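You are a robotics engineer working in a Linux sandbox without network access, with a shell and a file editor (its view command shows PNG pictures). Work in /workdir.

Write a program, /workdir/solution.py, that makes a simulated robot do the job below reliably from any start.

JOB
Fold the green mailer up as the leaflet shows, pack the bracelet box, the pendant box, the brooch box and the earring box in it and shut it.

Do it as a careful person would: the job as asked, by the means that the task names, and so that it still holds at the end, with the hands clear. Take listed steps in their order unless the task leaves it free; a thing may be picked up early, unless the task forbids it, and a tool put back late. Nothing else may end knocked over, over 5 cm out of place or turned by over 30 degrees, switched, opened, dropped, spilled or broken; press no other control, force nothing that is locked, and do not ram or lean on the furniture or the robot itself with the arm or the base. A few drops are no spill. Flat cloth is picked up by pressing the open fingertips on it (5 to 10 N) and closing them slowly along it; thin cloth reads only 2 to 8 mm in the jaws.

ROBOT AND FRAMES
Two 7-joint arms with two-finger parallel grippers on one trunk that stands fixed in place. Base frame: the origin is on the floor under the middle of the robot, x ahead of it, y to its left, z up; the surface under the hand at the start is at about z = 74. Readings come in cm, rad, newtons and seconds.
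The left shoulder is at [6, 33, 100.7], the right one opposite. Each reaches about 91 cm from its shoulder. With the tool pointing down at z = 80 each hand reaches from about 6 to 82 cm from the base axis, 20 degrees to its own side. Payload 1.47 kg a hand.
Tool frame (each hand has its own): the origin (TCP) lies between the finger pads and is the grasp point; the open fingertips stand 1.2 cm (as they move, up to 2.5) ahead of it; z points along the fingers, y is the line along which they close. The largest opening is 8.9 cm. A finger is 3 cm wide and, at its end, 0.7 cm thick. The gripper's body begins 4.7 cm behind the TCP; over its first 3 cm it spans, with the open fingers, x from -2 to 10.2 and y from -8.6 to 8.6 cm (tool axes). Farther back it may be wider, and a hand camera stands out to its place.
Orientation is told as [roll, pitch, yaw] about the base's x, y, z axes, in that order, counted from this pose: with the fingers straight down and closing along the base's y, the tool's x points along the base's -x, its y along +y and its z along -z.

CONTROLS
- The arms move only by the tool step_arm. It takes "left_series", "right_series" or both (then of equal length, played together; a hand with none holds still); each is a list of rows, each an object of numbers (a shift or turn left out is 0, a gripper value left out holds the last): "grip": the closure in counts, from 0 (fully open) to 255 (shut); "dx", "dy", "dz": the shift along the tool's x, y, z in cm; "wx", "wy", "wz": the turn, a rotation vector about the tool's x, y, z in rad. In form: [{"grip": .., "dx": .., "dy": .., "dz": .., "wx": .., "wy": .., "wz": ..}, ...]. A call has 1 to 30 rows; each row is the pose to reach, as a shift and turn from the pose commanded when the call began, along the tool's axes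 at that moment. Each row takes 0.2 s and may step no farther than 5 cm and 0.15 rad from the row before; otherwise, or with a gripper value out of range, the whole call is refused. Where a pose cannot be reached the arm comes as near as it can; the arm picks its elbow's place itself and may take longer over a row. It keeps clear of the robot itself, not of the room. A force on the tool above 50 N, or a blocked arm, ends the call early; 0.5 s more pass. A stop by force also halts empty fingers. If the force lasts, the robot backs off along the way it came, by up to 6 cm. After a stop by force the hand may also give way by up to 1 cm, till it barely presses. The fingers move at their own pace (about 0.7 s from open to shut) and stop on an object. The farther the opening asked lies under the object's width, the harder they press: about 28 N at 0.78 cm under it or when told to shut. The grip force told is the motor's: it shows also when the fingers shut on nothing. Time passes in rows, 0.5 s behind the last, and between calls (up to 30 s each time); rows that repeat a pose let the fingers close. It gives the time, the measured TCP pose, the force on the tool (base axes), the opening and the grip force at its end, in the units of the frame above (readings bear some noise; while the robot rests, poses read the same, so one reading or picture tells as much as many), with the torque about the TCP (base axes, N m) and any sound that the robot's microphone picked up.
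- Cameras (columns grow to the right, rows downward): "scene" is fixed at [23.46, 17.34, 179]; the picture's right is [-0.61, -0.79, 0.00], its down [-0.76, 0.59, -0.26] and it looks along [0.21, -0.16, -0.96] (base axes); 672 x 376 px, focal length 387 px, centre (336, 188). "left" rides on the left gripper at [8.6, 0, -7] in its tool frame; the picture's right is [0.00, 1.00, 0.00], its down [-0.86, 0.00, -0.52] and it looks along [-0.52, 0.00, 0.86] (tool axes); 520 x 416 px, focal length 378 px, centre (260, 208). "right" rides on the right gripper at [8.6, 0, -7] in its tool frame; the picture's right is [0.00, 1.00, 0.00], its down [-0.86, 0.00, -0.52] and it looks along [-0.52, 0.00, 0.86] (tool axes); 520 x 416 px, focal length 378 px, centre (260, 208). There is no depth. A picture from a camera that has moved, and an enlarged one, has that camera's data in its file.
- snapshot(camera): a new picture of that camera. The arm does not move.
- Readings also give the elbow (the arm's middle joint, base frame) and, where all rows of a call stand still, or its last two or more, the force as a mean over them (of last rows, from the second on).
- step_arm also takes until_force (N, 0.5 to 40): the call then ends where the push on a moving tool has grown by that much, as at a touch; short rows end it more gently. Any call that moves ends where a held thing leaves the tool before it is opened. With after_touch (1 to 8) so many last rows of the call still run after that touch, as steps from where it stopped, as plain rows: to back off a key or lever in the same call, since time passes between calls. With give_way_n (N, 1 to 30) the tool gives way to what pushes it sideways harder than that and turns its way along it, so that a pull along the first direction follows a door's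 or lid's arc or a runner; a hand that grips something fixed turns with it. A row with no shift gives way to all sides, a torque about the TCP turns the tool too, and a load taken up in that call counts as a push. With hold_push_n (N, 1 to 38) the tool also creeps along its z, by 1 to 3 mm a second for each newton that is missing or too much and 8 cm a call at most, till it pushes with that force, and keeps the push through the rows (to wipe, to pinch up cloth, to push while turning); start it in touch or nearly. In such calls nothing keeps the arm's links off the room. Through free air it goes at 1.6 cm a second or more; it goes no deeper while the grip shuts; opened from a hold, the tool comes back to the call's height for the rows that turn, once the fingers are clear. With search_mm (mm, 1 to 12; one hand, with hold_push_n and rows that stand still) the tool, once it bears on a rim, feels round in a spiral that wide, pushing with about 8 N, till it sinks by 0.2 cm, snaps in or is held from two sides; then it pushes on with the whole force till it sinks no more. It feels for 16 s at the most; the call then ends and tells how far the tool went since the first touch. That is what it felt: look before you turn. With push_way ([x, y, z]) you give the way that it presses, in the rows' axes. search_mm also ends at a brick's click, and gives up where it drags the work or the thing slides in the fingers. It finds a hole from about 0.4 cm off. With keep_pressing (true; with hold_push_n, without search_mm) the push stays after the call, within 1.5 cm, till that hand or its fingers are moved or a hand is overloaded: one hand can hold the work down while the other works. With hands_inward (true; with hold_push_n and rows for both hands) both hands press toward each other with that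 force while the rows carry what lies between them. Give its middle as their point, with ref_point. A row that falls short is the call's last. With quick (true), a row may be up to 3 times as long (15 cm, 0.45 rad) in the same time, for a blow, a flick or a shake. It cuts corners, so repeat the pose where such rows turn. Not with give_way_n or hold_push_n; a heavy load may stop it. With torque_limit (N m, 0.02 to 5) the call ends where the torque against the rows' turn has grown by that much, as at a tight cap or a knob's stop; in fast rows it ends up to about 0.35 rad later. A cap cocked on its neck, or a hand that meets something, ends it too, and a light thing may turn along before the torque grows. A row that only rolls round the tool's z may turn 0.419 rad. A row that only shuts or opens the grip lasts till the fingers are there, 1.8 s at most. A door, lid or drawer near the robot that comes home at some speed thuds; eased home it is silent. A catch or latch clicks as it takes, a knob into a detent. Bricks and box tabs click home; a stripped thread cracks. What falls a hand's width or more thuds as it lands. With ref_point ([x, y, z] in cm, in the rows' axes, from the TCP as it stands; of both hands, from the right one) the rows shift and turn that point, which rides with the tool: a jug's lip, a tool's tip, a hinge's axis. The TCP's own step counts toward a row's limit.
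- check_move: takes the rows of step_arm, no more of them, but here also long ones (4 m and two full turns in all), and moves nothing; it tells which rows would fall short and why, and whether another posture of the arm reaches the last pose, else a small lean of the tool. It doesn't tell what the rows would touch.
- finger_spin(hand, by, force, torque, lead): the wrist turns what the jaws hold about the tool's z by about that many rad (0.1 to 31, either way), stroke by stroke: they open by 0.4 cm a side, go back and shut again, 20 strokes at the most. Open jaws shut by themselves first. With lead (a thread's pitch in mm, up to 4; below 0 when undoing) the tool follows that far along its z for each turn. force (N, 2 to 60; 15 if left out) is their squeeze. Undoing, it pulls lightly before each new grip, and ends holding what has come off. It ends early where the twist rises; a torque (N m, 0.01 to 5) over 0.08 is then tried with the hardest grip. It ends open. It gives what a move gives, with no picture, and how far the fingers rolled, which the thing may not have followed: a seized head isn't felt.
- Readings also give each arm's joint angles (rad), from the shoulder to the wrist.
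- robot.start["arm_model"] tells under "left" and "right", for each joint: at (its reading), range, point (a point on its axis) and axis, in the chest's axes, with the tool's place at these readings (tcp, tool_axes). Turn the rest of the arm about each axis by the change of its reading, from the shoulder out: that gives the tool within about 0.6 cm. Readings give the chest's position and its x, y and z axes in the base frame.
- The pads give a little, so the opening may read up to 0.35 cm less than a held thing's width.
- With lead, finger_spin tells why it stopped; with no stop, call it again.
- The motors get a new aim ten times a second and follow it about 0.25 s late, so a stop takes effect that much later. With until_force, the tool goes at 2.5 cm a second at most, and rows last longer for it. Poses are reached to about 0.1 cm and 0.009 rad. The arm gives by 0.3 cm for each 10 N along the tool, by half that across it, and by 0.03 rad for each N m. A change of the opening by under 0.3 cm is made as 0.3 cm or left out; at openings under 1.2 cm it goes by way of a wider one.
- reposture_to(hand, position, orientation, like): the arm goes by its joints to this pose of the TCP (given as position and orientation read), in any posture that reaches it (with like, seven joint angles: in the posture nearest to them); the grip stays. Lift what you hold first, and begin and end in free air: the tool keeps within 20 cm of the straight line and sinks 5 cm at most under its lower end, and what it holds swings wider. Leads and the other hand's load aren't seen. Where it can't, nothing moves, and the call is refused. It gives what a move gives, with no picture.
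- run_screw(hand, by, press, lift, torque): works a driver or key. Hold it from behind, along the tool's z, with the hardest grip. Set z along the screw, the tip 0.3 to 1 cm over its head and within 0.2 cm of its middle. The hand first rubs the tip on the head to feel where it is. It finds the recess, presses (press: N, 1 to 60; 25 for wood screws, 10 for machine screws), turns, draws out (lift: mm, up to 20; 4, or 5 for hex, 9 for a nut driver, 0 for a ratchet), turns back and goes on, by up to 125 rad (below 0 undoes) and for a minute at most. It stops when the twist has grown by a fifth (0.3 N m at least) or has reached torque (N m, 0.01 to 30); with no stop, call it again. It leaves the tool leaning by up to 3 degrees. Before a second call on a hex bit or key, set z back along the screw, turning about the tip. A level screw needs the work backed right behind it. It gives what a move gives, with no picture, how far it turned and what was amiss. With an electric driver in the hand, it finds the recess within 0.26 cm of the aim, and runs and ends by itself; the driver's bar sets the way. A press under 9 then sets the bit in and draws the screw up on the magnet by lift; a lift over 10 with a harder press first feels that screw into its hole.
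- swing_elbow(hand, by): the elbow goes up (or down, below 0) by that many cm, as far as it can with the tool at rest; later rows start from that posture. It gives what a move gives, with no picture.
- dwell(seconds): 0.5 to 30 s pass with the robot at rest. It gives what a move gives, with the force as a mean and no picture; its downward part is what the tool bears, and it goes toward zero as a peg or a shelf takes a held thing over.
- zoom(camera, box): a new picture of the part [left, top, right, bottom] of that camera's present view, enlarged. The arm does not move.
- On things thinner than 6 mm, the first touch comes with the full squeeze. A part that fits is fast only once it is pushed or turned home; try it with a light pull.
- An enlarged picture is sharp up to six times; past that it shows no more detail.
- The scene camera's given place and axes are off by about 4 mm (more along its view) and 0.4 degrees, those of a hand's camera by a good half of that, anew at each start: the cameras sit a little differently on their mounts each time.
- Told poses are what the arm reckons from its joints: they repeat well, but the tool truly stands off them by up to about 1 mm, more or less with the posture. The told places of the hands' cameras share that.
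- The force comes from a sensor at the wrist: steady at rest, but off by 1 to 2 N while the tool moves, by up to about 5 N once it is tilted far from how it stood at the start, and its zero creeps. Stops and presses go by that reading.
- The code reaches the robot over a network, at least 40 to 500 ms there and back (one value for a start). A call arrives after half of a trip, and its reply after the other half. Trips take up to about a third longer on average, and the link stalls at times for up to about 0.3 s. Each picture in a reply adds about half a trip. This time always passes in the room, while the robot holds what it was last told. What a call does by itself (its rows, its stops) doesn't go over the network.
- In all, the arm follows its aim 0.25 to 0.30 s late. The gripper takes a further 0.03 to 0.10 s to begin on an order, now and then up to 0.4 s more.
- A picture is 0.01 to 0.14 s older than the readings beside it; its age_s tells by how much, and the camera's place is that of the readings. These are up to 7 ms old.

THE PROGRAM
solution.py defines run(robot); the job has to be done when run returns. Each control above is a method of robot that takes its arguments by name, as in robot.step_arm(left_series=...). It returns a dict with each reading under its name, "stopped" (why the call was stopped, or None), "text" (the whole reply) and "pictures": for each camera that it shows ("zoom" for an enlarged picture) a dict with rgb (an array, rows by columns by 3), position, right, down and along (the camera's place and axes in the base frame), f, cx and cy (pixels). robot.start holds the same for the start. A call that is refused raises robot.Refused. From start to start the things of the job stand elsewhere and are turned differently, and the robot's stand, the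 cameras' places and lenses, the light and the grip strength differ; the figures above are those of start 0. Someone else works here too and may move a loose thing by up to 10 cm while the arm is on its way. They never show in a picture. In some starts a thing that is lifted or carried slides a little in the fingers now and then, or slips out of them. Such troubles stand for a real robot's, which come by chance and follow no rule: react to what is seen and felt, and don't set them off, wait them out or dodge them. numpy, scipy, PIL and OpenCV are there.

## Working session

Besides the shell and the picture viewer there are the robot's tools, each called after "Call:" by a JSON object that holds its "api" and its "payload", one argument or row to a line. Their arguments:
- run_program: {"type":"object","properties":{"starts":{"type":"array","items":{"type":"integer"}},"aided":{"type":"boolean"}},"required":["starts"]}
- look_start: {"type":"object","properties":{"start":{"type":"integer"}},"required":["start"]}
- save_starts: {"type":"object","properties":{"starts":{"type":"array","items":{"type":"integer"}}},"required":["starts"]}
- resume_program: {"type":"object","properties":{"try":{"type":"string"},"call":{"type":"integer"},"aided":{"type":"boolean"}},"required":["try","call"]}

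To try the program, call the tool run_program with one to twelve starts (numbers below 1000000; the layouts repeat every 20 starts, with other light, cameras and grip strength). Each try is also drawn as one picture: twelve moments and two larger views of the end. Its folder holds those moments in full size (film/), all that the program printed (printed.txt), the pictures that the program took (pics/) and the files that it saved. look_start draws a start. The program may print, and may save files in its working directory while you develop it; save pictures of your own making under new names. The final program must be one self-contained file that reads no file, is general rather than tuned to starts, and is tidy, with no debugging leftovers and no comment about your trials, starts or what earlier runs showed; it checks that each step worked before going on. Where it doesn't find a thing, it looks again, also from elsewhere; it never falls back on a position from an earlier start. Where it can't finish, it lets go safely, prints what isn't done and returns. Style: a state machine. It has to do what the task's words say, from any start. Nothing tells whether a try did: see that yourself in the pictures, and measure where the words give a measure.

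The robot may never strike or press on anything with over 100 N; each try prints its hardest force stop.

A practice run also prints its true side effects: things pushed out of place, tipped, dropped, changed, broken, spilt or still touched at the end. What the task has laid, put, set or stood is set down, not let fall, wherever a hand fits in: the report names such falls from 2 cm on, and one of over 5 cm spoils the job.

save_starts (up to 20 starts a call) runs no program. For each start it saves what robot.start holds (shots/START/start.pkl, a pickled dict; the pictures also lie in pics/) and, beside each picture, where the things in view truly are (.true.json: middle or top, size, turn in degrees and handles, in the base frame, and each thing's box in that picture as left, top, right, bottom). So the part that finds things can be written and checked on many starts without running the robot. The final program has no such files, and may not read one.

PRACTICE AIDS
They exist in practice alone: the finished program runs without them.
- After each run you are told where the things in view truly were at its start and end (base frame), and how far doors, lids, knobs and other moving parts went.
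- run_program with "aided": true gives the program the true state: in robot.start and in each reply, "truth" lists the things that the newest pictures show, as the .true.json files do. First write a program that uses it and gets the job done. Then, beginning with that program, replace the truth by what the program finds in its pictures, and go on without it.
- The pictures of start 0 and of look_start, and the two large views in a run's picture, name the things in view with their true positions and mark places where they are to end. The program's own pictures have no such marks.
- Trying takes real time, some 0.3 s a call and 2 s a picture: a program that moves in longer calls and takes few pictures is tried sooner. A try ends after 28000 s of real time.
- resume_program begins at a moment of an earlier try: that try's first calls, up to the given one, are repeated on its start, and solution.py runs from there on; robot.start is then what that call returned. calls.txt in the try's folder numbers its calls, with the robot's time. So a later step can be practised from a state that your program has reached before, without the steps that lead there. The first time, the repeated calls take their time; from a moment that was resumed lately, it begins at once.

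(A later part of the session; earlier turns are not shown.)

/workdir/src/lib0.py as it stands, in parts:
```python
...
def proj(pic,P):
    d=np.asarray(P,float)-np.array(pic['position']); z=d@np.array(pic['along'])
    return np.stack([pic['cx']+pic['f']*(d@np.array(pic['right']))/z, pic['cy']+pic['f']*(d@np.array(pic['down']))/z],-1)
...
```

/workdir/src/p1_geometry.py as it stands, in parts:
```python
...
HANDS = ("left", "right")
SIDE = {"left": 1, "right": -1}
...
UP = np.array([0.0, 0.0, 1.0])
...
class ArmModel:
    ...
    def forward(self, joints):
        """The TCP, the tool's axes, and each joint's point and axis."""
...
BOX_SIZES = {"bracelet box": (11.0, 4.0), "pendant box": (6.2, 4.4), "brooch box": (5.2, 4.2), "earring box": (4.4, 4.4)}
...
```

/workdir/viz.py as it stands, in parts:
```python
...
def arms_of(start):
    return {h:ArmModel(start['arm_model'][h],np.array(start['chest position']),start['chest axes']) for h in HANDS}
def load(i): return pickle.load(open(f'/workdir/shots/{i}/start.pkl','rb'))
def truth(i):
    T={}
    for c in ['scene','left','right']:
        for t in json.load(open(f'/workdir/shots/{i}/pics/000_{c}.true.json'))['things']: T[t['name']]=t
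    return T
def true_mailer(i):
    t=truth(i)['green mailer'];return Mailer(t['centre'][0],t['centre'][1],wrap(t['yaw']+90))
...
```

```bash
cd /workdir && cat src/p7_job.py src/dev.py; cat mk.sh off.py sub.py
```

```text
# ----------------------------------------------------------------------------- the job

class State(enum.Enum):
    SURVEY = "find the mailer and the boxes"
    CLEAR = "clear the room for folding"
    BREAK_IN = "break in the long creases"
    BACK_WALL = "raise the back wall"
    FRONT_WALL = "raise the front wall"
    EARS = "fold the ears in"
    LOOSEN = "raise the side flaps"
    LEFT_WALL = "roll the left wall down"
    RIGHT_WALL = "roll the right wall down"
    PACK = "pack the boxes"
    LID_FLAPS = "fold the tuck flap and the wings"
    SHUT = "shut the lid"
    DONE = "done"


TURNS_ALLOWED = collections.defaultdict(lambda: 8, {State.CLEAR: 16, State.PACK: 24, State.LID_FLAPS: 10})
TROUBLES_IN_A_ROW = 4
LONG_WALLS = [("back",), ("front",)]


def flap(side):
    return tuple((part, side) for part in ("outer", "top", "inner"))


class Job:
    """The state machine. A state looks at what is there; it passes on if its work is done, else it acts and looks again."""

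    def __init__(self, robot):
        self.robot, self.rig = robot, Rig(robot)
        self.sight = Sight(self.rig)
        self.folder, self.packer = Folder(self.rig, self.sight), Packer(self.rig, self.sight)
        self.turns, self.done = collections.Counter(), set()
        self.overfold = {"back": None, "front": None}
        self.flat_place = self.bench = None

    def run(self, state=State.SURVEY):
        troubles = 0
        while state is not State.DONE and self.turns[state] < TURNS_ALLOWED[state] and troubles < TROUBLES_IN_A_ROW:
            self.turns[state] += 1
            try:
                self.let_go()
                state, troubles = getattr(self, state.name.lower())(), 0
            except (Trouble, self.robot.Refused) as trouble:
                print(f"Trying to {state.value}: {trouble}.")
                self.sight.latest.clear()
                troubles += 1
        if state is not State.DONE:
            for _ in range(3):
                with contextlib.suppress(Trouble, self.robot.Refused):
                    self.let_go()
            print("Not done:", "; ".join(s.value for s in list(State)[list(State).index(state):-1]) + ".")

    def let_go(self):
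        """Frees both hands, the one that holds the mailer down last."""
        self.rig.planned = {}
        if self.packer.holder:
            self.packer.put_back(self.folder.mailer)
        for hand in sorted(HANDS, key=lambda hand: hand != self.rig.moved_last):
            self.rig.withdraw(hand)

    def look(self, groups, from_above=False):
        """Measures the mailer's place and some creases; gives the angles of all."""
        self.folder.mailer = self.sight.find_mailer(self.folder.mailer, groups, from_above)
        return self.folder.mailer.folds

    def look_at_lid(self):
        return self.look([("lid",), ("tuck",), (("wing", 1),), (("wing", -1),)], from_above=True)

    def look_at_walls(self):
        """Ears that are folded in do not show against the card, so each is taken for that until it is seen."""
        self.assume(dict.fromkeys(EARS, 75.0))
        return self.look(LONG_WALLS + [(ear,) for ear in EARS])

    def assume(self, folds):
        """Notes the angles of creases that the cameras cannot measure."""
        self.folder.mailer = self.folder.mailer.folded(folds)

    def off_bench(self):
        mailer = self.folder.mailer
        return np.linalg.norm(mailer.origin - self.bench.origin) > 2.5 or abs(mailer.yaw) > 6

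    def box(self, name):
        self.packer.boxes[name] = self.packer.boxes[name] or self.sight.find_box(name)
        return self.packer.boxes[name]

    def spots(self, box, kept_clear, near):
        """Some places on the table with room for a box and the fingers, the nearest to a point first."""
        table, radius = self.sight.table, np.linalg.norm(box.size) / 2
        others = table.under([other for other in self.packer.boxes.values() if other and other.name != box.name], 0)
        reach = np.minimum(*[np.linalg.norm(table.cells - arm.points[1, :2], axis=2) for arm in self.rig.arms.values()])
        fitting = (table.room(table.free & ~others) > radius + 2) & (table.room(~kept_clear) > radius + 0.5) & (reach < 68)
        costs = np.linalg.norm(table.cells - near, axis=2) + 1.5 * np.abs(reach - np.clip(reach, 34, 56))
        spots = []
        for spot in table.cells[fitting][np.argsort(costs[fitting])]:
            if len(spots) < 5 and all(np.linalg.norm(spot - other) > 7 for other in spots):
                spots.append(spot)
        return spots

    def survey(self):
        self.folder.mailer, self.packer.boxes = self.sight.survey(1 + self.turns[State.SURVEY])
        near, far = self.sight.table.free_stretch(14)
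        self.flat_place = Mailer(max(near + 9, min(max(44, near + 13), far - 31)), 0, 0)
        self.bench = Mailer(max(44, near + 8), 0, 0)
        return State.CLEAR

    def folding_room(self):
        """The cells that the flat mailer and the low parts of the hands will sweep."""
        table, blank = self.sight.table, self.folder.mailer
        sweep = [a.towards(b, t) for a, b in ((blank, self.flat_place), (self.flat_place, self.bench)) for t in span(0, 1, 0.1)]
        fields = [place.world([(x, y, 0) for x, y in mirrored([(near, half), (far, half)])]) for place, near, far, half in
                  ((blank, -16, 0, 7), (self.flat_place, -18, 0, 7), (self.bench, -14, 14, 28))]
        return table.under(sweep, 1.0) | table.cover(fields)

    def clear(self):
        self.look([])
        room = self.folding_room()
        for box in [self.box(name) for name in BOX_SIZES]:
            if (self.sight.table.under([box], 0) & room).any():
                self.packer.shift_box(box, self.spots(box, room, box.origin[:2]), self.folder.mailer)
                return State.CLEAR
        return State.BREAK_IN

    def break_in(self):
        folds = self.look([("front",), ("back",), ("base", "back"), ("front",)])
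        if folds["base"] > 10:
            self.folder.rock_onto_base()
            return State.BREAK_IN
        self.assume({"base": 0.0})
        if folds["back"] > 15 and folds["front"] > 12:
            return State.BACK_WALL
        self.folder.break_back_crease(self.flat_place)
        return State.BREAK_IN

    def next_overfold(self, wall):
        """How far to fold a long wall over: by as much more as it stands short of upright. None if it will do."""
        angle, last = self.look_at_walls()[wall], self.overfold[wall]
        if angle > 79.5:
            return None
        self.overfold[wall] = 150.5 if last is None or angle < 60 else min(162.0, last + (83 - angle) / 2)
        return self.overfold[wall]

    def back_wall(self):
        angle = self.next_overfold("back")
        if angle is None:
            return State.FRONT_WALL
        self.folder.raise_back_wall(angle)
        return State.BACK_WALL

    def front_wall(self):
        angle = self.next_overfold("front")
        if angle is None:
            return State.EARS
        self.folder.raise_front_wall(angle)
        return State.FRONT_WALL

    def ears(self):
        folds = self.look_at_walls()
        if self.off_bench():
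            self.folder.slide_to(self.bench)
            return State.EARS
        for side in (1, -1):
            if ("ears", side) not in self.done or min(folds["front ear", side], folds["back ear", side]) < 15:
                self.folder.fold_ears(side)
                self.done.add(("ears", side))
                return State.EARS
        self.assume(dict.fromkeys(EARS, 75.0))
        return State.LOOSEN

    def loosen(self):
        if self.look([*LONG_WALLS, flap(-1)[:1], flap(-1)[1:]])["outer", -1] > 15:
            return State.LEFT_WALL
        if self.off_bench():
            self.folder.slide_to(self.bench)
        else:
            self.folder.loosen_flap(-1)
        return State.LOOSEN

    def side_wall(self, side, place):
        """True if the wall of one side is locked: it stands, and has clicked or has been pressed twice."""
        folds = self.look([*LONG_WALLS, flap(side), flap(side)[:1], flap(side)[1:], flap(-side)[:1]])
        if self.turns["locking", side] >= 2 and folds["outer", side] > 80:
            self.assume(dict.fromkeys([*flap(side), ("front ear", side), ("back ear", side)], 90.0))
            return True
        self.turns["locking", side] += 2 if self.folder.fold_side(side, place) else 1
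        self.assume(dict.fromkeys(flap(side), 90.0))
        return False

    def left_wall(self):
        return State.RIGHT_WALL if self.side_wall(1, self.bench.shifted(0, -12)) else State.LEFT_WALL

    def right_wall(self):
        return State.PACK if self.side_wall(-1, self.bench) else State.RIGHT_WALL

    def pack(self):
        self.look([("lid",)])
        mailer, name = self.folder.mailer, next(name for name in SLOTS if name not in self.done)
        if self.packer.boxes[name] is None and self.sight.in_tray(name, mailer):
            self.done.add(name)
            return State.LID_FLAPS if self.done >= set(SLOTS) else State.PACK
        if self.off_bench():
            self.folder.slide_to(self.bench)
        elif not self.packer.pack_box(self.box(name), mailer, 0.3 + 0.7 * self.turns[name]):
            box = self.box(name)
            self.turns[name] += 1
            near = mailer.world((-2, math.copysign(24, box.origin[1]), 0))[:2]
            self.packer.shift_box(box, self.spots(box, self.sight.table.under([mailer, box], 4), near), mailer)
        return State.PACK

    def lid_flaps(self):
        folds = self.look_at_lid()
        side = next((side for side in (-1, 1) if folds["wing", side] < 80), None)
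        if self.off_bench():
            self.folder.slide_to(self.bench)
        elif folds["tuck"] < 27:
            self.folder.break_tuck(-1)
            self.assume({"tuck": 58.0})
        elif side:
            self.folder.fold_wing(side)
        else:
            return State.SHUT
        return State.LID_FLAPS

    def shut(self):
        lid = self.look([("lid",), ("tuck",)])["lid"]
        if lid > 80 and "lid" in self.done:
            return State.DONE
        if lid < 30:
            self.folder.swing_lid(1)
        else:
            self.folder.come_onto_lid(1)
        self.assume({"lid": 90.0, "tuck": 90.0, ("wing", 1): 90.0, ("wing", -1): 90.0})
        self.folder.press_lid(1)
        self.done.add("lid")
        return State.SHUT


def run(robot):
    Job(robot).run()


np.set_printoptions(precision=2, suppress=True, linewidth=200)
import pickle, time, traceback, base64, zlib
LOG=open('log.txt','w'); TX=open('texts.txt','w'); TR=open('trace.txt','w')
def log(*a): print(*a,file=LOG,flush=True); print(*a,file=TR,flush=True)
def trace(*a): print(*a,file=TR,flush=True)
TRUTH={}; FRESH=set(); JOB=[]; NCALL=[0]; RESUME=None; STOP_AT=None; PICS=[]
def note(r):
    new={t['name']:t for t in r.get('truth',[]) or []}
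    TRUTH.update(new)
    if 'green mailer' not in new: return
    FRESH.clear(); FRESH.update(new)
    ax=rot_z(new['green mailer']['yaw']+90); c=np.array(new['green mailer']['centre'])
    flat=c[2]<74.35
    def put(k,v):
        if tname(k) not in new and flat: TRUTH[tname(k)]={'now':v}; FRESH.add(tname(k))
    def up(k,end):
        a=np.array(new[tname(k)]['axis'])@ax*k[1]*end; return math.degrees(math.atan2(a[2],end*a[0]))
    for s in (1,-1):
        for w,end in (('front',-1),('back',1)):
            if tname((w+' ear',s)) in new: put(w,up((w+' ear',s),end))
        if tname(('top',s)) in new:
            p=(np.array(new[tname(('top',s))]['pivot'])-c)@ax; put(('outer',s),math.degrees(math.atan2(p[2],s*p[1]-9.83)))
    for s in (1,-1):
        if tname(('wing',s)) in new and tname('back') in TRUTH: put('lid',wrap(up(('wing',s),1)-TRUTH[tname('back')]['now']))
NAMES={'base':'base','front':'front wall','back':'back wall','lid':'lid','tuck':'tuck flap','front ear':'front ear','back ear':'back ear','outer':'outer wall','top':'wall top','inner':'inner wall','wing':'lid wing'}
def tname(k): return 'green mailer '+(NAMES[k] if isinstance(k,str) else HAND[k[1]]+' '+NAMES[k[0]])
def tfolds(): return {k:TRUTH[tname(k)]['now'] for k in PANELS if k!='base' and tname(k) in TRUTH}
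def short(k): return k[:2] if isinstance(k,str) else HAND[k[1]][0].upper()+''.join(w[0] for w in k[0].split())
def ang(least=1.5): return ' '.join('%s%s%.1f'%(short(k),'=' if tname(k) in FRESH else '~',v) for k,v in tfolds().items() if abs(v)>least)
def tmailer():
    t=TRUTH['green mailer']; return Mailer(t['centre'][0],t['centre'][1],wrap(t['yaw']+90)).folded(tfolds())

class Proxy:
    def __init__(s,r):
        s.r=r; s.Refused=r.Refused; s.start=r.start
        if not r.start.get('arm_model'): s.start=dict(r.start); s.start['arm_model']=RESUME['arms']
    def __getattr__(s,name):
        def f(**a):
            NCALL[0]+=1; old={n:t['centre'] for n,t in TRUTH.items() if n in (*BOX_SIZES,'green mailer')}
            r=getattr(s.r,name)(**a); note(r); print('#',NCALL[0],name,r['text'],file=TX,flush=True)
            if name=='snapshot':
                PICS.append(dict(n=NCALL[0],cam=a['camera'],pic={k:np.array(v) for k,v in dict(r['pictures'][a['camera']]).items()},reply={k:v for k,v in JOB[0].rig.reply.items() if k.startswith(('left_','right_'))})); del PICS[:-9]
                return r
            j=JOB[0]; j.rig.reply=r; m=j.folder.mailer or Mailer(0,0,0)
            for h in HANDS:
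                if h+'_series' in a or a.get('hand')==h:
                    p=j.rig.pose(h); t=TRUTH.get('green mailer')
                    trace('   #%d'%NCALL[0],name[:4],h[0],len(a.get(h+'_series',[])),m.local(p.point(pad_edge(p.grip,0))),'F',np.round(j.rig.force(h)@m.axes,1),'w%.2f'%j.rig.width(h),
                          *['%s=%g'%(k[:5],v) for k,v in a.items() if k in('hold_push_n','until_force')],*(['|',m.local(t['centre']),'%.0f'%wrap(t['yaw']+90-m.yaw),ang()] if t else []))
            for l in r['text'].split('\n'):
                if 'out of reach' in l: log('   SHORT #%d'%NCALL[0],l[40:160])
                if l.startswith('heard'): log('   #%d'%NCALL[0],l)
            if r.get('stopped') and not ('until_force' in a and 'limit' not in r['stopped']): (trace if 'left the tool' in r['stopped'] and not j.packer.holder else log)('   STOP #%d'%NCALL[0],r['stopped'][:90])
            for n,c in old.items():
                d=np.linalg.norm(np.array(TRUTH[n]['centre'])-c)
                if d>1.5: trace('   MOVED #%d'%NCALL[0],n,c,TRUTH[n]['centre'])
            return r
        return f
def thing_state(t): return t and (t.name,*t.origin,t.yaw,dict(t.folds))
def thing_from(s): return s and (Mailer(s[1],s[2],s[4]).folded(s[5]) if s[0]=='mailer' else Box(s[0],s[1:4],s[4]))
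def job_state(j,name):
    return dict(state=name,n=NCALL[0],arms=j.robot.start['arm_model'],mailer=thing_state(j.folder.mailer),boxes={n:thing_state(b) for n,b in j.packer.boxes.items()},
        cams={n:(c.error,c.wood) for n,c in j.sight.cameras.items()},free=np.packbits(j.sight.table.free),bare=np.packbits(j.sight.table.bare),turns={k:v for k,v in j.turns.items() if not isinstance(k,State)},done=set(j.done),overfold=dict(j.overfold),places=[thing_state(j.flat_place),thing_state(j.bench)])
def restore(j,s):
    NCALL[0]=s['n']; j.folder.mailer=thing_from(s['mailer']); j.packer.boxes={n:thing_from(b) for n,b in s['boxes'].items()}
    for n,c in j.sight.cameras.items(): c.error,c.wood=s['cams'][n]
    j.sight.table.free=np.unpackbits(s['free'])[:170*250].reshape(170,250)>0; j.sight.table.bare=np.unpackbits(s.get('bare',s['free']))[:170*250].reshape(170,250)>0; j.turns.update(s.get('turns',{})); j.done=s['done']; j.overfold=s['overfold']; j.flat_place,j.bench=map(thing_from,s['places'])
STATES={}
class Halt(Exception): pass
def wrap_state(name):
    f=getattr(Job,name)
    def g(j):
        STATES[NCALL[0]]=job_state(j,name); pickle.dump(STATES,open('states.pkl','wb'))
        if STOP_AT==name: raise Halt()
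        log('%s #%d t%.0f'%(name.upper(),NCALL[0],j.rig.reply['time_s']))
        try: return f(j)
        except Exception as e:
            log('  !!',repr(e)[:150],'#%d'%NCALL[0]); pickle.dump(PICS,open('pics_%d.pkl'%NCALL[0],'wb'))
            if not isinstance(e,Trouble): log(traceback.format_exc()[-700:])
            raise
    setattr(Job,name,g)
for _s in list(State)[:-1]: wrap_state(_s.name.lower())
def after(cls,name,show):
    f=getattr(cls,name)
    def g(*a,**k):
        r=f(*a,**k); show(r,*a); return r
    setattr(cls,name,g)
def show_mailer(m,sight,guess=None,groups=(),above=0):
    t=TRUTH.get('green mailer'); T=tfolds()
    log('   seen',np.round(vec(*m.origin[:2],m.yaw),1),'L%.2f'%likeness(m,list(sight.latest.values())),*(['err',np.round(vec(*(m.origin[:2]-t['centre'][:2]),wrap(m.yaw-t['yaw']-90)),1)] if t else []),
        *['%s %.0f%s'%(short(k),m.folds[k],'(%.0f)'%T[k] if tname(k) in FRESH else '') for k in dict.fromkeys(itertools.chain(*groups))])
    trace('   truth',ang())
    if KEEP: pickle.dump(PICS[-4 if above else -3:],open('look_%d.pkl'%NCALL[0],'wb'))
KEEP=False
after(Sight,'find_mailer',show_mailer); after(Sight,'survey',lambda r,s,n: (show_mailer(r[0],s),log('   stretch',s.table.free_stretch(14))))
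def show_box(b,s,name,views):
    t=TRUTH.get(name); trace('   box',name,len(views),b and np.round(vec(*b.origin[:2],b.yaw),1),*(['err',np.round(vec(*(b.origin[:2]-t['centre'][:2]),wrap(b.yaw-t['yaw'],90)),1)] if t and b else []))
after(Sight,'box_in',show_box)
after(Packer,'slide_in_hand',lambda r,*a: trace('   slide',r)); after(Sight,'in_tray',lambda r,s,n,m: log('   in',r))
def show_put(r,p,box,*a):
    t=TRUTH.get(box.name); m=JOB[0].folder.mailer
    log('   put',box.name,r,np.round(box.origin[:2]),*([m.local(t['centre']),'%.0f'%wrap(t['yaw']-m.yaw,90)] if t else []))
after(Packer,'pack_box',show_put); after(Packer,'shift_box',show_put)
_choose=Rig.choose
def choose(rig,options,paths_of):
    marks=[]; plan=rig.plan
    def p(paths): r=plan(paths); marks.append(round(r[0],1)); return r
    rig.plan=p
    try: r=_choose(rig,options,paths_of); return r
    finally:
        del rig.plan
        if marks: (log if max(marks)<0.1 else trace)('   marks',*marks)
Rig.choose=choose
def run(robot):
    note(robot.start); t0=time.time(); j=Job(Proxy(robot)); JOB.append(j)
    try:
        if RESUME: restore(j,RESUME); j.run(State[RESUME['state'].upper().replace('TUCK','LID_FLAPS')])
        else: j.run()
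    except Halt: pass
    log('END #%d t%.0f real %.0f cpu %.0f'%(NCALL[0],j.rig.reply['time_s'],time.time()-t0,time.process_time()),ang())
#!/bin/bash
# ./mk.sh [final] | ./mk.sh [stop=STATE] [resume=RUN:CALL] [keep]
cd /workdir; cat src/p[1-7]_*.py > solution.py
if [ "$1" != final ]; then cat src/dev.py >> solution.py
python3 - "$@" <<'P' >> solution.py
import sys,pickle,glob,base64,zlib
for a in sys.argv[1:]:
    k,_,v=a.partition('=')
    if k=='stop': print('STOP_AT=%r'%v)
    if k=='keep': print('KEEP=True')
    if k=='add': print(open(v).read())
    if k=='resume':
        r,n=v.split(':'); s=pickle.load(open(glob.glob('runs/%s*/states.pkl'%r)[0],'rb'))[int(n)]
        print('RESUME=pickle.loads(zlib.decompress(base64.b64decode(%r)))'%base64.b64encode(zlib.compress(pickle.dumps(s))).decode())
P
fi
python3 -c "import ast;ast.parse(open('solution.py').read())"; python3 -m pyflakes solution.py 2>/dev/null | head
exec(open('/workdir/viz.py').read())
import glob
exec(''.join(open(f).read() for f in sorted(glob.glob('/workdir/src/p[2-7]_*.py'))))
np.set_printoptions(precision=2, suppress=True, linewidth=200)
class FR:
    Refused=KeyError
    def __init__(s,i): s.start=load(i)
def rig_of(i): return Rig(FR(i))
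def hh(a,b): return min(hand_gap(a,hand_points(b)),hand_gap(b,hand_points(a)))
def thing_from(s): return s and (Mailer(s[1],s[2],s[4]).folded(s[5]) if s[0]=='mailer' else Box(s[0],s[1:4],s[4]))
def job_of(run,n=None):
    d=glob.glob('/workdir/runs/%s*'%run)[0]; S=pickle.load(open(d+'/states.pkl','rb')); s=S[max(k for k in S if n is None or k<=n)]
    r=FR(int(d.split('start')[1])%20); r.start['arm_model']=s['arms']; j=Job(r); j.dir=d
    j.folder.mailer=thing_from(s['mailer']); j.packer.boxes={n:thing_from(b) for n,b in s['boxes'].items()}
    for n,c in j.sight.cameras.items(): c.error,c.wood=s['cams'][n]
    j.sight.table.free=np.unpackbits(s['free'])[:170*250].reshape(170,250)>0; j.sight.table.bare=np.unpackbits(s.get('bare',s['free']))[:170*250].reshape(170,250)>0; j.done=s['done']; j.overfold=s['overfold']; j.flat_place,j.bench=map(thing_from,s['places'])
    for h in HANDS: j.rig.reply[h+'_joint angles']=list(j.rig.rest[h])
    return j
def views_from_file(j,name):
    V=[]; keep=j.rig.reply
    for d in pickle.load(open(j.dir+'/'+name,'rb')):
        j.rig.reply=d['reply']; v=View(j.sight.cameras[d['cam']],d['pic'],j.rig); v.rgb=d['pic']['rgb']; v.n=d['n']; V.append(v)
    j.rig.reply=keep
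    return V
def overlay(v,thing,size=(520,416)):
    im=v.rgb.copy()
    for rim,_ in thing.sheets(): cv2.polylines(im,[np.round(v.project(rim)*16).astype(np.int32)],True,(255,0,0),1,cv2.LINE_AA,4)
    return cv2.resize(im,size)
def sub(f,*pairs):
    import glob
    f=glob.glob('/workdir/src/%s*.py'%f)[0]; s=open(f).read()
    for a,b in pairs:
        assert a in s,a
        s=s.replace(a,b)
    open(f,'w').write(s)
def between(f,a,b,new):
    import glob
    f=glob.glob('/workdir/src/%s*.py'%f)[0]; s=open(f).read(); i=s.index(a); k=s.index(b,i+1) if b else len(s)
    open(f,'w').write(s[:i]+new+s[k:])
```

```bash
cd /workdir && cat t21.py; python3 t21.py 2>&1 | tail -40; cat viz.py | head -40; nproc; free -g; ls runs | tail -12
```

```text
exec(open('off.py').read())
import re
WALL={0:64,1:69,2:49,3:49,4:54,5:54,6:59,7:54,8:74,9:64,10:59,11:69,12:59,13:54,14:49,15:59,16:54,17:49,18:54,19:59}
arm=rig_of(0).arms['left']
def feats(q):
    tcp,tool,P,A=arm.forward(q)
    return P,A,tcp,tool
seen=set(); free={}
for f in sorted(glob.glob('runs/*/texts.txt')):
    s=int(f.split('start')[1].split('/')[0])%20
    for t in open(f).read().split('\n# '):
        m=re.search(r'left_joint angles: (\[.*\])',t)
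        if not m: continue
        q=np.array(eval(m.group(1))); P,A,tcp,tool=feats(q)
        l=re.search(r'the (\w+) ([\w ]+) leant on something, up to (\d+)',t)
        if l:
            key=(s,*q.round(1))
            if key in seen: continue
            seen.add(key); print(f[5:17],t[:8].replace('\n',' '),WALL[s],l.groups(),'elb',P[3].round(0),'ax4',A[3].round(2),'wr',P[5].round(0),'tcp',tcp.round(0),'z',tool[:,2].round(1),'B' if 'blocked' in t else '')
        else:
            free.setdefault(s,[]).append(max((P[3]+A[3]*k*8)[1]+4 for k in (1,-1)))
print({s:(round(float(max(v)),1),WALL[s]) for s,v in free.items()})
P,A,tcp,tool=feats(rig_of(0).rest['left']); print(P.round(1),A.round(2),tcp)
040_start13/ time_s:  54 ('left', 'forearm', '34') elb [  4.  33. 130.] ax4 [0.61 0.79 0.05] wr [ 31.  12. 123.] tcp [ 39.   2. 101.] z [ 0.1 -0.2 -1. ] B
061_start37/ time_s:  49 ('left', 'forearm', '18') elb [  7.  36. 130.] ax4 [ 0.49  0.87 -0.1 ] wr [ 38.  18. 126.] tcp [ 44.  14. 101.] z [ 0.  0. -1.] 
075_start2/t 11 repos 49 ('left', 'forearm', '34') elb [  4.  38. 130.] ax4 [ 0.33  0.94 -0.13] wr [ 37.  27. 133.] tcp [ 44.  24. 108.] z [-0.  0. -1.] 
075_start2/t 13 repos 49 ('left', 'forearm', '30') elb [ -1.  33. 130.] ax4 [0.09 1.   0.03] wr [ 34.  30. 128.] tcp [ 42.  29. 103.] z [ 0. -0. -1.] 
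075_start2/t 149 step 49 ('left', 'forearm', '25') elb [ 17.  37. 128.] ax4 [-0.05  0.99 -0.13] wr [38. 34. 99.] tcp [41. 19. 79.] z [-0.  -0.8 -0.6] 
075_start2/t 152 step 49 ('left', 'forearm', '17') elb [ 17.  37. 128.] ax4 [-0.05  0.99 -0.12] wr [ 38.  34. 100.] tcp [42. 20. 79.] z [-0.  -0.8 -0.6] B
075_start2/t 172 step 49 ('left', 'forearm', '21') elb [ 18.  37. 128.] ax4 [-0.02  0.99 -0.14] wr [38. 34. 99.] tcp [42. 19. 78.] z [-0.  -0.8 -0.6] B
075_start2/t 174 step 49 ('left', 'forearm', '18') elb [ 14.  36. 129.] ax4 [-0.21  0.98 -0.05] wr [ 38.  40. 104.] tcp [42. 25. 84.] z [-0.  -0.8 -0.6] 
075_start3/t 11 repos 49 ('left', 'forearm', '44') elb [  4.  38. 130.] ax4 [ 0.32  0.94 -0.13] wr [ 37.  27. 133.] tcp [ 44.  24. 108.] z [ 0.  0. -1.] 
075_start3/t 13 repos 49 ('left', 'forearm', '45') elb [ -1.  32. 130.] ax4 [0.08 1.   0.04] wr [ 34.  30. 128.] tcp [ 42.  29. 103.] z [ 0. -0. -1.] 
075_start3/t 81 step_ 49 ('left', 'forearm', '43') elb [ -6.  42. 126.] ax4 [0.89 0.35 0.28] wr [  9.  11. 121.] tcp [ 23.   3. 101.] z [ 0.5  0.  -0.8] 
075_start3/t 160 step 49 ('left', 'forearm', '9') elb [ 17.  37. 128.] ax4 [-0.05  0.99 -0.12] wr [ 38.  35. 100.] tcp [42. 20. 79.] z [-0.  -0.8 -0.6] 
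075_start3/t 161 step 49 ('left', 'forearm', '46') elb [ 18.  37. 128.] ax4 [-0.05  0.99 -0.13] wr [ 39.  34. 100.] tcp [43. 20. 79.] z [-0.  -0.8 -0.6] B
075_start3/t 162 step 49 ('left', 'forearm', '34') elb [ 17.  37. 128.] ax4 [-0.05  0.99 -0.12] wr [ 38.  35. 100.] tcp [42. 20. 79.] z [-0.  -0.8 -0.6] B
{13: (54.7, 54), 6: (52.6, 59), 0: (51.8, 64), 10: (49.6, 59), 15: (48.6, 59), 1: (50.6, 69), 4: (50.7, 54), 9: (50.6, 64), 2: (48.2, 49), 3: (48.0, 49), 5: (50.6, 54), 7: (50.9, 54), 8: (50.7, 74)}
[[  6.   33.  100.7]
 [  6.   33.  100.7]
 [ -5.3  33.4 127.7]
 [ -0.5  32.9 129.7]
 [ 34.4  29.7 127.7]
 [ 34.4  29.7 127.7]
 [ 42.   29.  118. ]] [[ 0.    0.   -1.  ]
 [ 0.04  1.    0.  ]
 [ 0.39 -0.02 -0.92]
 [ 0.09  1.    0.02]
 [-0.96  0.08  0.28]
 [ 0.09  1.   -0.  ]
 [-0.    0.    1.  ]] [ 42.  29. 103.]
import numpy as np, cv2, json, pickle
exec(open('/workdir/src/p1_geometry.py').read())
def cam(eye,at,f=700,w=520,h=416):
    eye=np.array(eye,float);a=unit(np.array(at,float)-eye);r=unit(np.cross(a,UP));d=np.cross(a,r)
    return dict(position=eye,along=a,right=r,down=d,f=f,cx=w/2,cy=h/2,rgb=np.full((h,w,3),235,np.uint8))
def proj(pic,P):
    d=np.asarray(P,float)-np.array(pic['position']); z=d@np.array(pic['along'])
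    return np.stack([pic['cx']+pic['f']*(d@np.array(pic['right']))/z, pic['cy']+pic['f']*(d@np.array(pic['down']))/z],-1),z
FACES=[[0,1,3,2],[4,5,7,6],[0,1,5,4],[2,3,7,6],[0,2,6,4],[1,3,7,5]]
CORN=np.array([[x,y,z] for x in(-1,1) for y in(-1,1) for z in(-1,1)],float)
def polys(m,poses):
    out=[]
    if m is not None:
        for n,p in PANELS.items(): out.append((m.world(m.on(n,[(x,y,0) for x,y in p[3]])),(70,150,80)))
    for k,pose in enumerate(poses):
        s=HandShape.at(pose.grip)
        for c,a,h in zip(s.centres,s.axes,s.halves):
            P=pose.p+(c+(CORN*h)@a.T)@pose.axes.T
            for f in FACES: out.append((P[f],(200,120,120) if k==0 else (120,140,220)))
    return out
def render(pic,m,poses,text=''):
    im=pic['rgb'].copy();h,w=im.shape[:2];zb=np.full((h,w),1e9)
    v,u=np.mgrid[:h,:w];rays=pic['along']+((u-pic['cx'])/pic['f'])[...,None]*pic['right']+((v-pic['cy'])/pic['f'])[...,None]*pic['down']
    for P,col in polys(m,poses):
        uv,z=proj(pic,P)
        if z.min()<1: continue
        n=unit(np.cross(P[1]-P[0],P[-1]-P[0]));mk=np.zeros((h,w),np.uint8);q=np.round(uv).astype(np.int32)
        cv2.fillPoly(mk,[q],1);cv2.polylines(mk,[q],True,2);i=np.nonzero(mk)
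        t=((P[0]-pic['position'])@n)/(rays[i]@n+1e-9);t=np.clip(t,z.min(),z.max());ok=t<zb[i]+.02;j=(i[0][ok],i[1][ok]);zb[j]=t[ok]
        sh=.6+.4*abs(n@unit(vec(.3,.5,.8)));im[j]=(np.array(col)*sh*np.where(mk[j]==2,.55,1)[:,None]).astype(np.uint8)
    cv2.putText(im,text,(4,14),0,.45,(0,0,0));return im
def arms_of(start):
    return {h:ArmModel(start['arm_model'][h],np.array(start['chest position']),start['chest axes']) for h in HANDS}
def load(i): return pickle.load(open(f'/workdir/shots/{i}/start.pkl','rb'))
def truth(i):
    T={}
    for c in ['scene','left','right']:
        for t in json.load(open(f'/workdir/shots/{i}/pics/000_{c}.true.json'))['things']: T[t['name']]=t
    return T
def true_mailer(i):
2
               total        used        free      shared  buff/cache   available
Mem:               3           0           3           0           0           3
Swap:              0           0           0
071_start4
072_start4
073_start0
074_start0
075_start0
075_start1
075_start2
075_start3
075_start4
075_start5
075_start7
075_start8
```

```bash
cd /workdir && cat lg.sh tr.sh tt.sh; ./lg.sh 075_start2; python3 - <<'E'
import pickle
s=pickle.load(open('shots/2/start.pkl','rb'))
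import pprint; pprint.pprint(s['arm_model']['left'],width=200,compact=True)
E
```

```text
#!/bin/bash
# ./lg.sh [run prefix] : compact logs
cd /workdir; p=${1:-$(ls runs|tail -1|cut -c1-3)}
for d in runs/$p*; do echo "== $d"; sed -E 's/np.float64//g; s/  */ /g; s/\[ /[/g; s/ \]/]/g; s/\. / /g; s/\.\]/]/g; s/ err \[-?0(\.[0-2])? -?0(\.[0-2])? -?0(\.[0-9])?\]//; s/ t[0-9]+$//; s/ [LR][fb]e (-[0-9]+|[0-2]|6[89]|7[0-9])(\(-?[0-9]+\))?//g; s/ seen//; s/ L0\.(9[0-9]|8[89])//; s/ heard://; s/Trouble//' $d/log.txt | awk '/^[A-Z]/{printf "\n"} {printf "%s",$0}'; echo; done
#!/bin/bash
# ./tr.sh run from to [hide regex]
cd /workdir; awk -v a=$2 -v b=$3 'match($0,/#[0-9]+/){n=substr($0,RSTART+1,RLENGTH-1)+0} n>=a&&n<=b' runs/$1*/trace.txt | sed 's/ [A-Za-z]*~[-0-9.]*//g; s/  */ /g; s/\[ /[/g; s/ \]/]/g; s/\. / /g; s/\.\]/]/g; s/ step / /' | if [ -n "$4" ]; then sed -E "s/ ($4)=[-0-9.]*//g"; else cat; fi
#!/bin/bash
# ./tt.sh [hide regex] : whole trace of the newest run
cd /workdir; d=runs/$(ls runs|tail -1); sed 's/ [A-Za-z]*~[-0-9.]*//g; s/  */ /g; s/\[ /[/g; s/ \]/]/g; s/\. / /g; s/\.\]/]/g; s/ step / /' $d/trace.txt | sed -E "s/ (${1:-zzz})=[-0-9.]*//g" | cut -c1-200
== runs/075_start2

SURVEY #4 [34 -12.5 21.5] stretch ((23.0), (73.0))
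CLEAR #19 [34 -12.5 21.5] put bracelet box None [67 15] [42.67 18.64 0.8] -42
CLEAR #32 [34 -12.5 21.5] put earring box None [56 18] [41.19 29.31 0.8] -41
CLEAR #48 [34 -12.5 21.5]
BREAK_IN #51 [34 -12.5 21.5] fr -0(0) ba 0(-0) ba 0
BREAK_IN #82 [42.3 0.1 -0.3] fr 34(35) ba 31(30) ba 0
BACK_WALL #85 [42.3 0.1 -0.3] ba 30(30) fr 35(35)
BACK_WALL #110 [42.4 0.2 -0.3] ba 91(90) fr 34(35)
FRONT_WALL #113 [42.4 0.1 -0.3] ba 91(90) fr 35(35)
FRONT_WALL #135 [42.9 -0 -1.6] ba 91(90) fr 84(84)
EARS #138 [42.9 -0 -1.6] ba 91(90) fr 84(84) STOP #150 stopped in row 3 (left hand): the arm was blocked (forearm on something outside); the comm !! ('stopped in row 3 (left hand): the arm was blocked (forearm on something outside)') #150 STOP #151 stopped in row 2 (left hand): the arm was blocked (forearm on something outside); the comm STOP #152 stopped in row 2 (left hand): the arm was blocked; the commanded pose is now the measured 
EARS #158 [43.3 0.4 -1.8] ba 90(89) fr 79(79) STOP #172 stopped in row 7 (left hand): the arm was blocked; the commanded pose is now the measured  !! ('stopped in row 7 (left hand): the arm was blocked') #172 STOP #173 stopped in row 3 (left hand): the arm was blocked; the commanded pose is now the measured 
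END #179 t405 real 447 cpu 26 fr=78.5 ba=88.9 Lfe=83.2 Lbe=-27.4 Rfe=-11.6 Rbe~-27.4
{'at': [0.65223, -0.20071, 0.02548, 1.9258, 0.00663, 1.41284, -2.46336],
 'axis': [[0.0, 0.0, -1.0], [0.6069, 0.7947, 0.0], [0.1585, -0.121, -0.9799], [0.6265, 0.7794, 0.0051], [-0.7706, 0.6185, 0.1537], [0.6257, 0.78, -0.0015], [-0.0019, 0.0034, 1.0]],
 'point': [[6.0, 33.0, 0.0], [6.0, 33.0, 0.0], [1.36, 36.55, 28.71], [5.36, 33.32, 29.76], [32.66, 11.36, 32.15], [32.66, 11.36, 32.15], [38.61, 6.57, 22.48]],
 'range': [[-3.05433, 3.05433], [-2.02458, 2.05949], [-3.05433, 3.05433], [-0.05236, 3.15905], [-3.05433, 3.05433], [-1.65806, 3.10669], [-3.05433, 3.05433]],
 'slides': [False, False, False, False, False, False, False],
 'tcp': [38.64, 6.52, 7.5],
 'tool_axes': [[-1.0, -0.0021, -0.0019], [-0.0021, 1.0, -0.0034], [0.0019, -0.0034, -1.0]]}
```

```bash
cd /workdir && cat > t22.py <<'E'
exec(open('off.py').read())
WALL={0:64,1:69,2:49,3:49,4:54,5:54,6:59,7:54,8:74,9:64,10:59,11:69,12:59,13:54,14:49,15:59,16:54,17:49,18:54,19:59}
for i in range(20):
    T=truth(i); m=true_mailer(i)
    print(i,WALL[i],'M %.0f %.0f %.0f'%(*m.origin[:2],m.yaw),*['| %s %.0f %.0f %.0f'%(n[:3],*T[n]['centre'][:2],T[n]['yaw']) if n in T else '| %s ?'%n[:3] for n in BOX_SIZES],*['| %s %.0f %.0f'%(n[:5],*t['centre'][:2]) for n,t in T.items() if 'mailer' not in n and n not in BOX_SIZES and 'centre' in t and ('leaf' in n or i==0)])
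E
python3 t22.py
```

```text
0 64 M 36 2 -36 | bra 36 39 -138 | pen 59 -26 133 | bro 30 -32 -165 | ear 60 18 -160
1 69 M 36 10 -38 | bra 41 40 122 | pen 37 -15 -74 | bro 60 -20 -24 | ear 58 35 77
2 49 M 34 -12 22 | bra 67 15 159 | pen 45 -45 163 | bro 65 -23 -111 | ear 56 18 -19
3 49 M 35 -8 2 | bra 57 23 169 | pen 27 -39 5 | bro 46 -32 108 | ear 29 17 -61
4 54 M 31 -8 -8 | bra 55 18 -92 | pen 40 -32 -60 | bro 50 -43 -119 | ear 42 22 85
5 54 M 42 -2 12 | bra 50 31 -60 | pen 57 -24 57 | bro 47 -36 129 | ear 63 21 -123
6 59 M 39 2 -2 | bra 52 25 -113 | pen 39 -37 85 | bro 58 -30 -21 | ear 29 33 171
7 54 M 38 -15 13 | bra 50 10 168 | pen 61 -28 -170 | bro 55 -43 172 | ear 56 22 -45
8 74 M 45 8 -11 | bra 62 28 -75 | pen 68 -14 -26 | bro 48 -23 135 | ear 71 30 -90
9 64 M 39 -6 34 | bra 60 30 -131 | pen 56 -34 -71 | bro 66 -18 83 | ear 38 36 -93
10 59 M 36 3 -36 | bra 26 23 114 | pen 59 -34 -117 | bro 36 -30 -42 | ear 46 31 71
11 69 M 42 9 2 | bra 62 32 14 | pen 61 -9 -130 | bro 44 -20 22 | ear 48 37 158
12 59 M 46 -8 -7 | bra 59 23 36 | pen 71 -25 175 | bro 54 -40 24 | ear 43 24 81
13 54 M 43 -3 5 | bra 56 30 41 | pen 77 -26 49 | bro 51 -38 -171 | ear 34 29 -2
14 49 M 35 -9 11 | bra 49 16 -173 | pen 54 -32 49 | bro 69 -27 -177 | ear 45 28 -87
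15 59 M 57 4 -26 | bra 61 37 -160 | pen 52 -30 123 | bro 74 -27 83 | ear 47 27 114
16 54 M 41 -4 -21 | bra 52 27 28 | pen 58 -38 -83 | bro 51 -30 -102 | ear 60 8 173
17 49 M 43 -6 -27 | bra 64 19 83 | pen 55 -41 -35 | bro 60 -33 23 | ear 46 30 -133
18 54 M 41 3 0 | bra 55 20 167 | pen 34 -36 -130 | bro 65 -30 153 | ear 63 28 -103
19 59 M 40 4 7 | bra 60 33 -104 | pen 56 -32 105 | bro 32 -23 -102 | ear 51 29 45
```

```bash
cd /workdir && python3 - <<'E'
import cv2,numpy as np
ims=[cv2.imread(f'shots/{i}/pics/000_scene.png') for i in (2,8,4,5)]
cv2.imwrite('v/a.png',np.vstack([np.hstack(ims[:2]),np.hstack(ims[2:])]))
E
```

```text
(no output)
```

View /workdir/v/a.png

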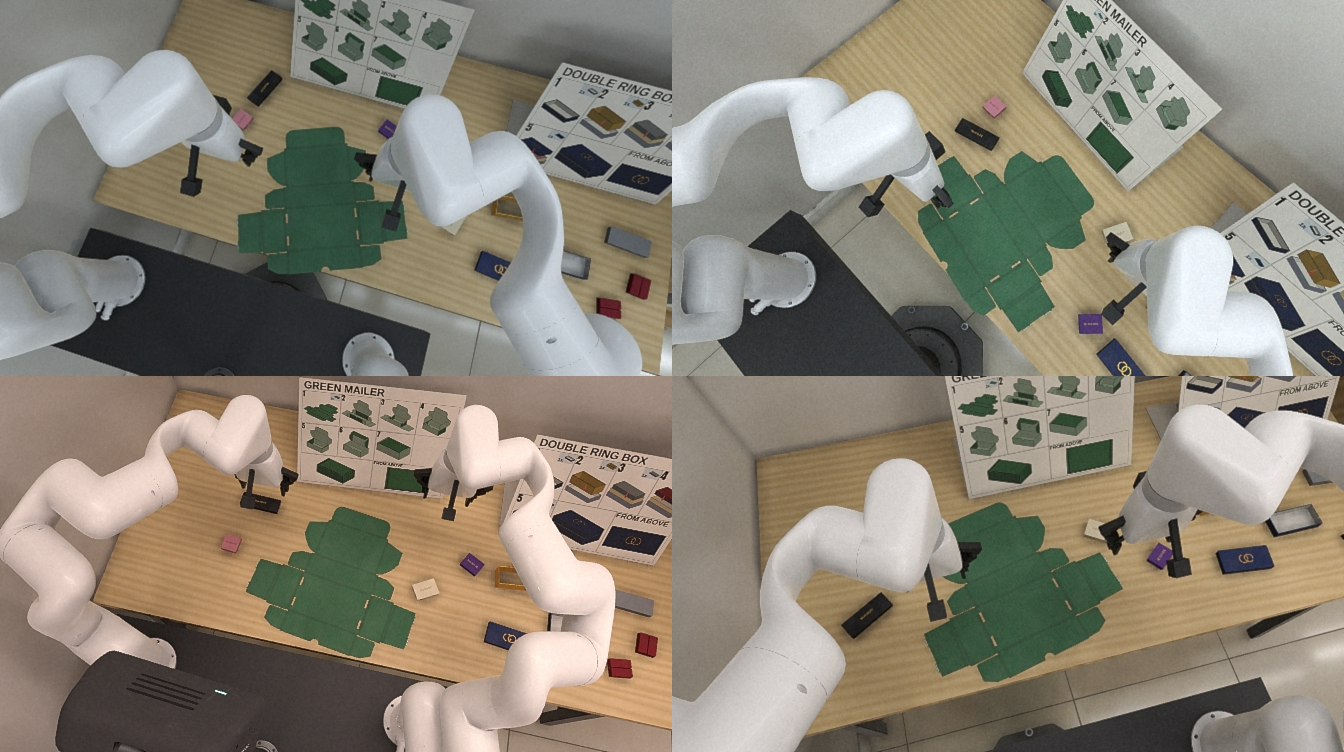

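```bash
cd /workdir && cat > t23.py <<'E'
exec(open('off.py').read())
def balls(arm,q):
    tcp,tool,P,A=arm.forward(q); sh,el,wr=P[1],P[3],P[5]
    B=[(sh-UP*22,6.5),(sh-UP*11,6.5),(sh,6.5),(sh+A[1]*8,5),((sh+P[2])/2+A[1]*3,6.5),(P[2],6),
       (el-A[3]*2,5),(el+A[3]*3.5,5),(el+A[3]*8,4.3),
       (wr+A[4]*31,5.5),(wr+A[4]*23,5),(wr+A[4]*15-A[5]*2.5,4.5),(wr+A[4]*7.5-A[5]*5,4),(wr-A[5]*3,4.8),(wr+A[5]*4.5,4.8),
       (tcp-tool[:,2]*25,5),(tcp-tool[:,2]*17,4.2)]
    return B
ims=[]
for i in (2,8,4,11):
    s=load(i); arms=arms_of(s); pic=s['pictures']['scene']; im=np.array(pic['rgb']).copy()
    for h in HANDS:
        for c,r in balls(arms[h],np.array(s[h+'_joint angles'])):
            uv,z=proj(pic,c)
            if z>5: cv2.circle(im,tuple(map(int,uv)),int(pic['f']*r/z),(255,0,0),1)
    ims.append(im)
cv2.imwrite('v/a.png',np.vstack([np.hstack(ims[:2]),np.hstack(ims[2:])])[...,::-1])
E
python3 t23.py
```

```text
(no output)
```

View /workdir/v/a.png

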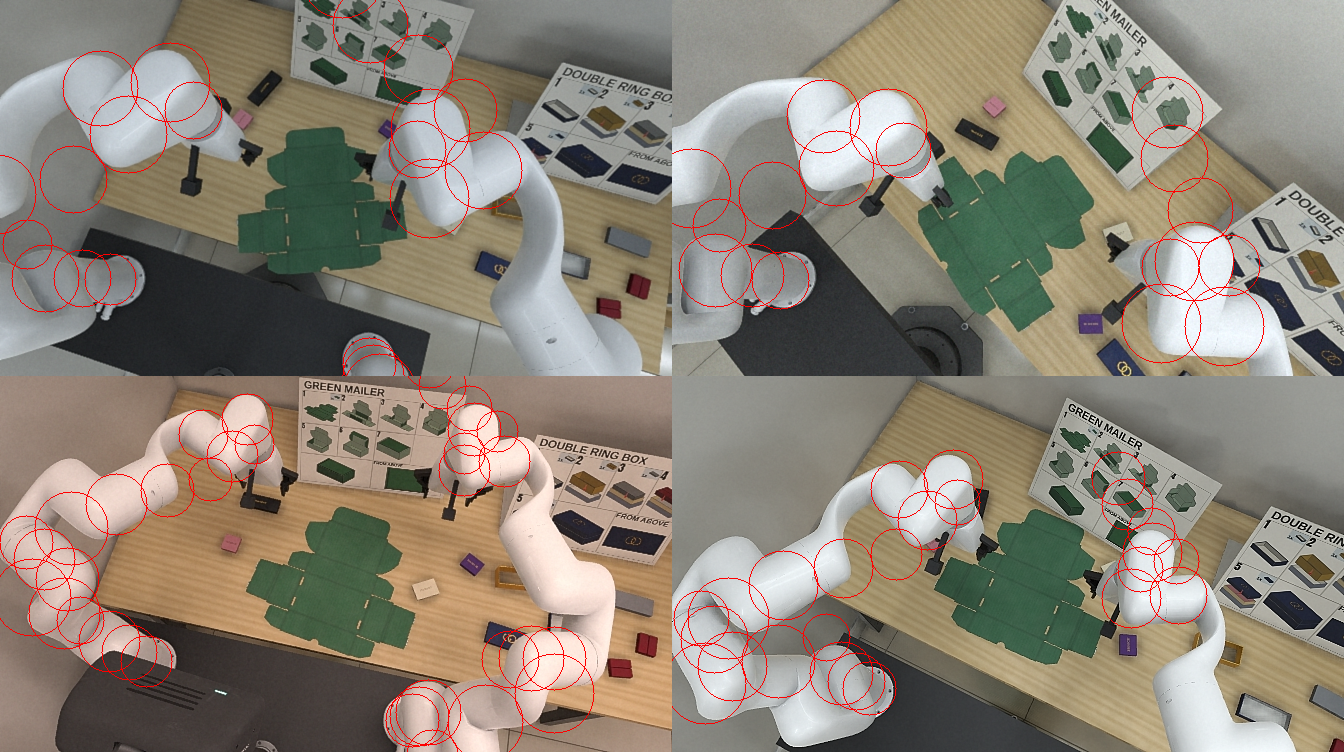

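```bash
cd /workdir && cat > t23.py <<'E'
exec(open('off.py').read())
def balls(arm,q,s):
    tcp,tool,P,A=arm.forward(q); sh,el,wr=P[1],P[3],P[5]; A=A*s
    B=[(sh-UP*22,6.5),(sh-UP*11,6.5),(sh,6.5),(sh+A[1]*7.5,5),((sh+P[2])/2+A[1]*3,6.5),(P[2],5.5),
       (el-A[3]*2,5),(el+A[3]*3.5,5),(el+A[3]*8,4.3),(wr+A[4]*29+A[3]*6.5,4.5),
       (wr+A[4]*26,5),(wr+A[4]*18,5),(wr+A[4]*12+A[5]*3,4),(wr+A[4]*6+A[5]*6,3.5),(wr-A[5]*2.5,4.5),(wr+A[5]*4.5,4.8),
       (tcp-tool[:,2]*25,5),(tcp-tool[:,2]*17,4.2)]
    return B
ims=[]
for i in (2,7,4,11):
    s=load(i); arms=arms_of(s); pic=s['pictures']['scene']; im=np.array(pic['rgb']).copy()
    for h in HANDS:
        for c,r in balls(arms[h],np.array(s[h+'_joint angles']),SIDE[h]):
            uv,z=proj(pic,c)
            if z>5: cv2.circle(im,tuple(map(int,uv)),int(pic['f']*r/z),(255,0,0),1)
    ims.append(im)
cv2.imwrite('v/a.png',np.vstack([np.hstack(ims[:2]),np.hstack(ims[2:])])[...,::-1])
E
python3 t23.py
```

```text
(no output)
```

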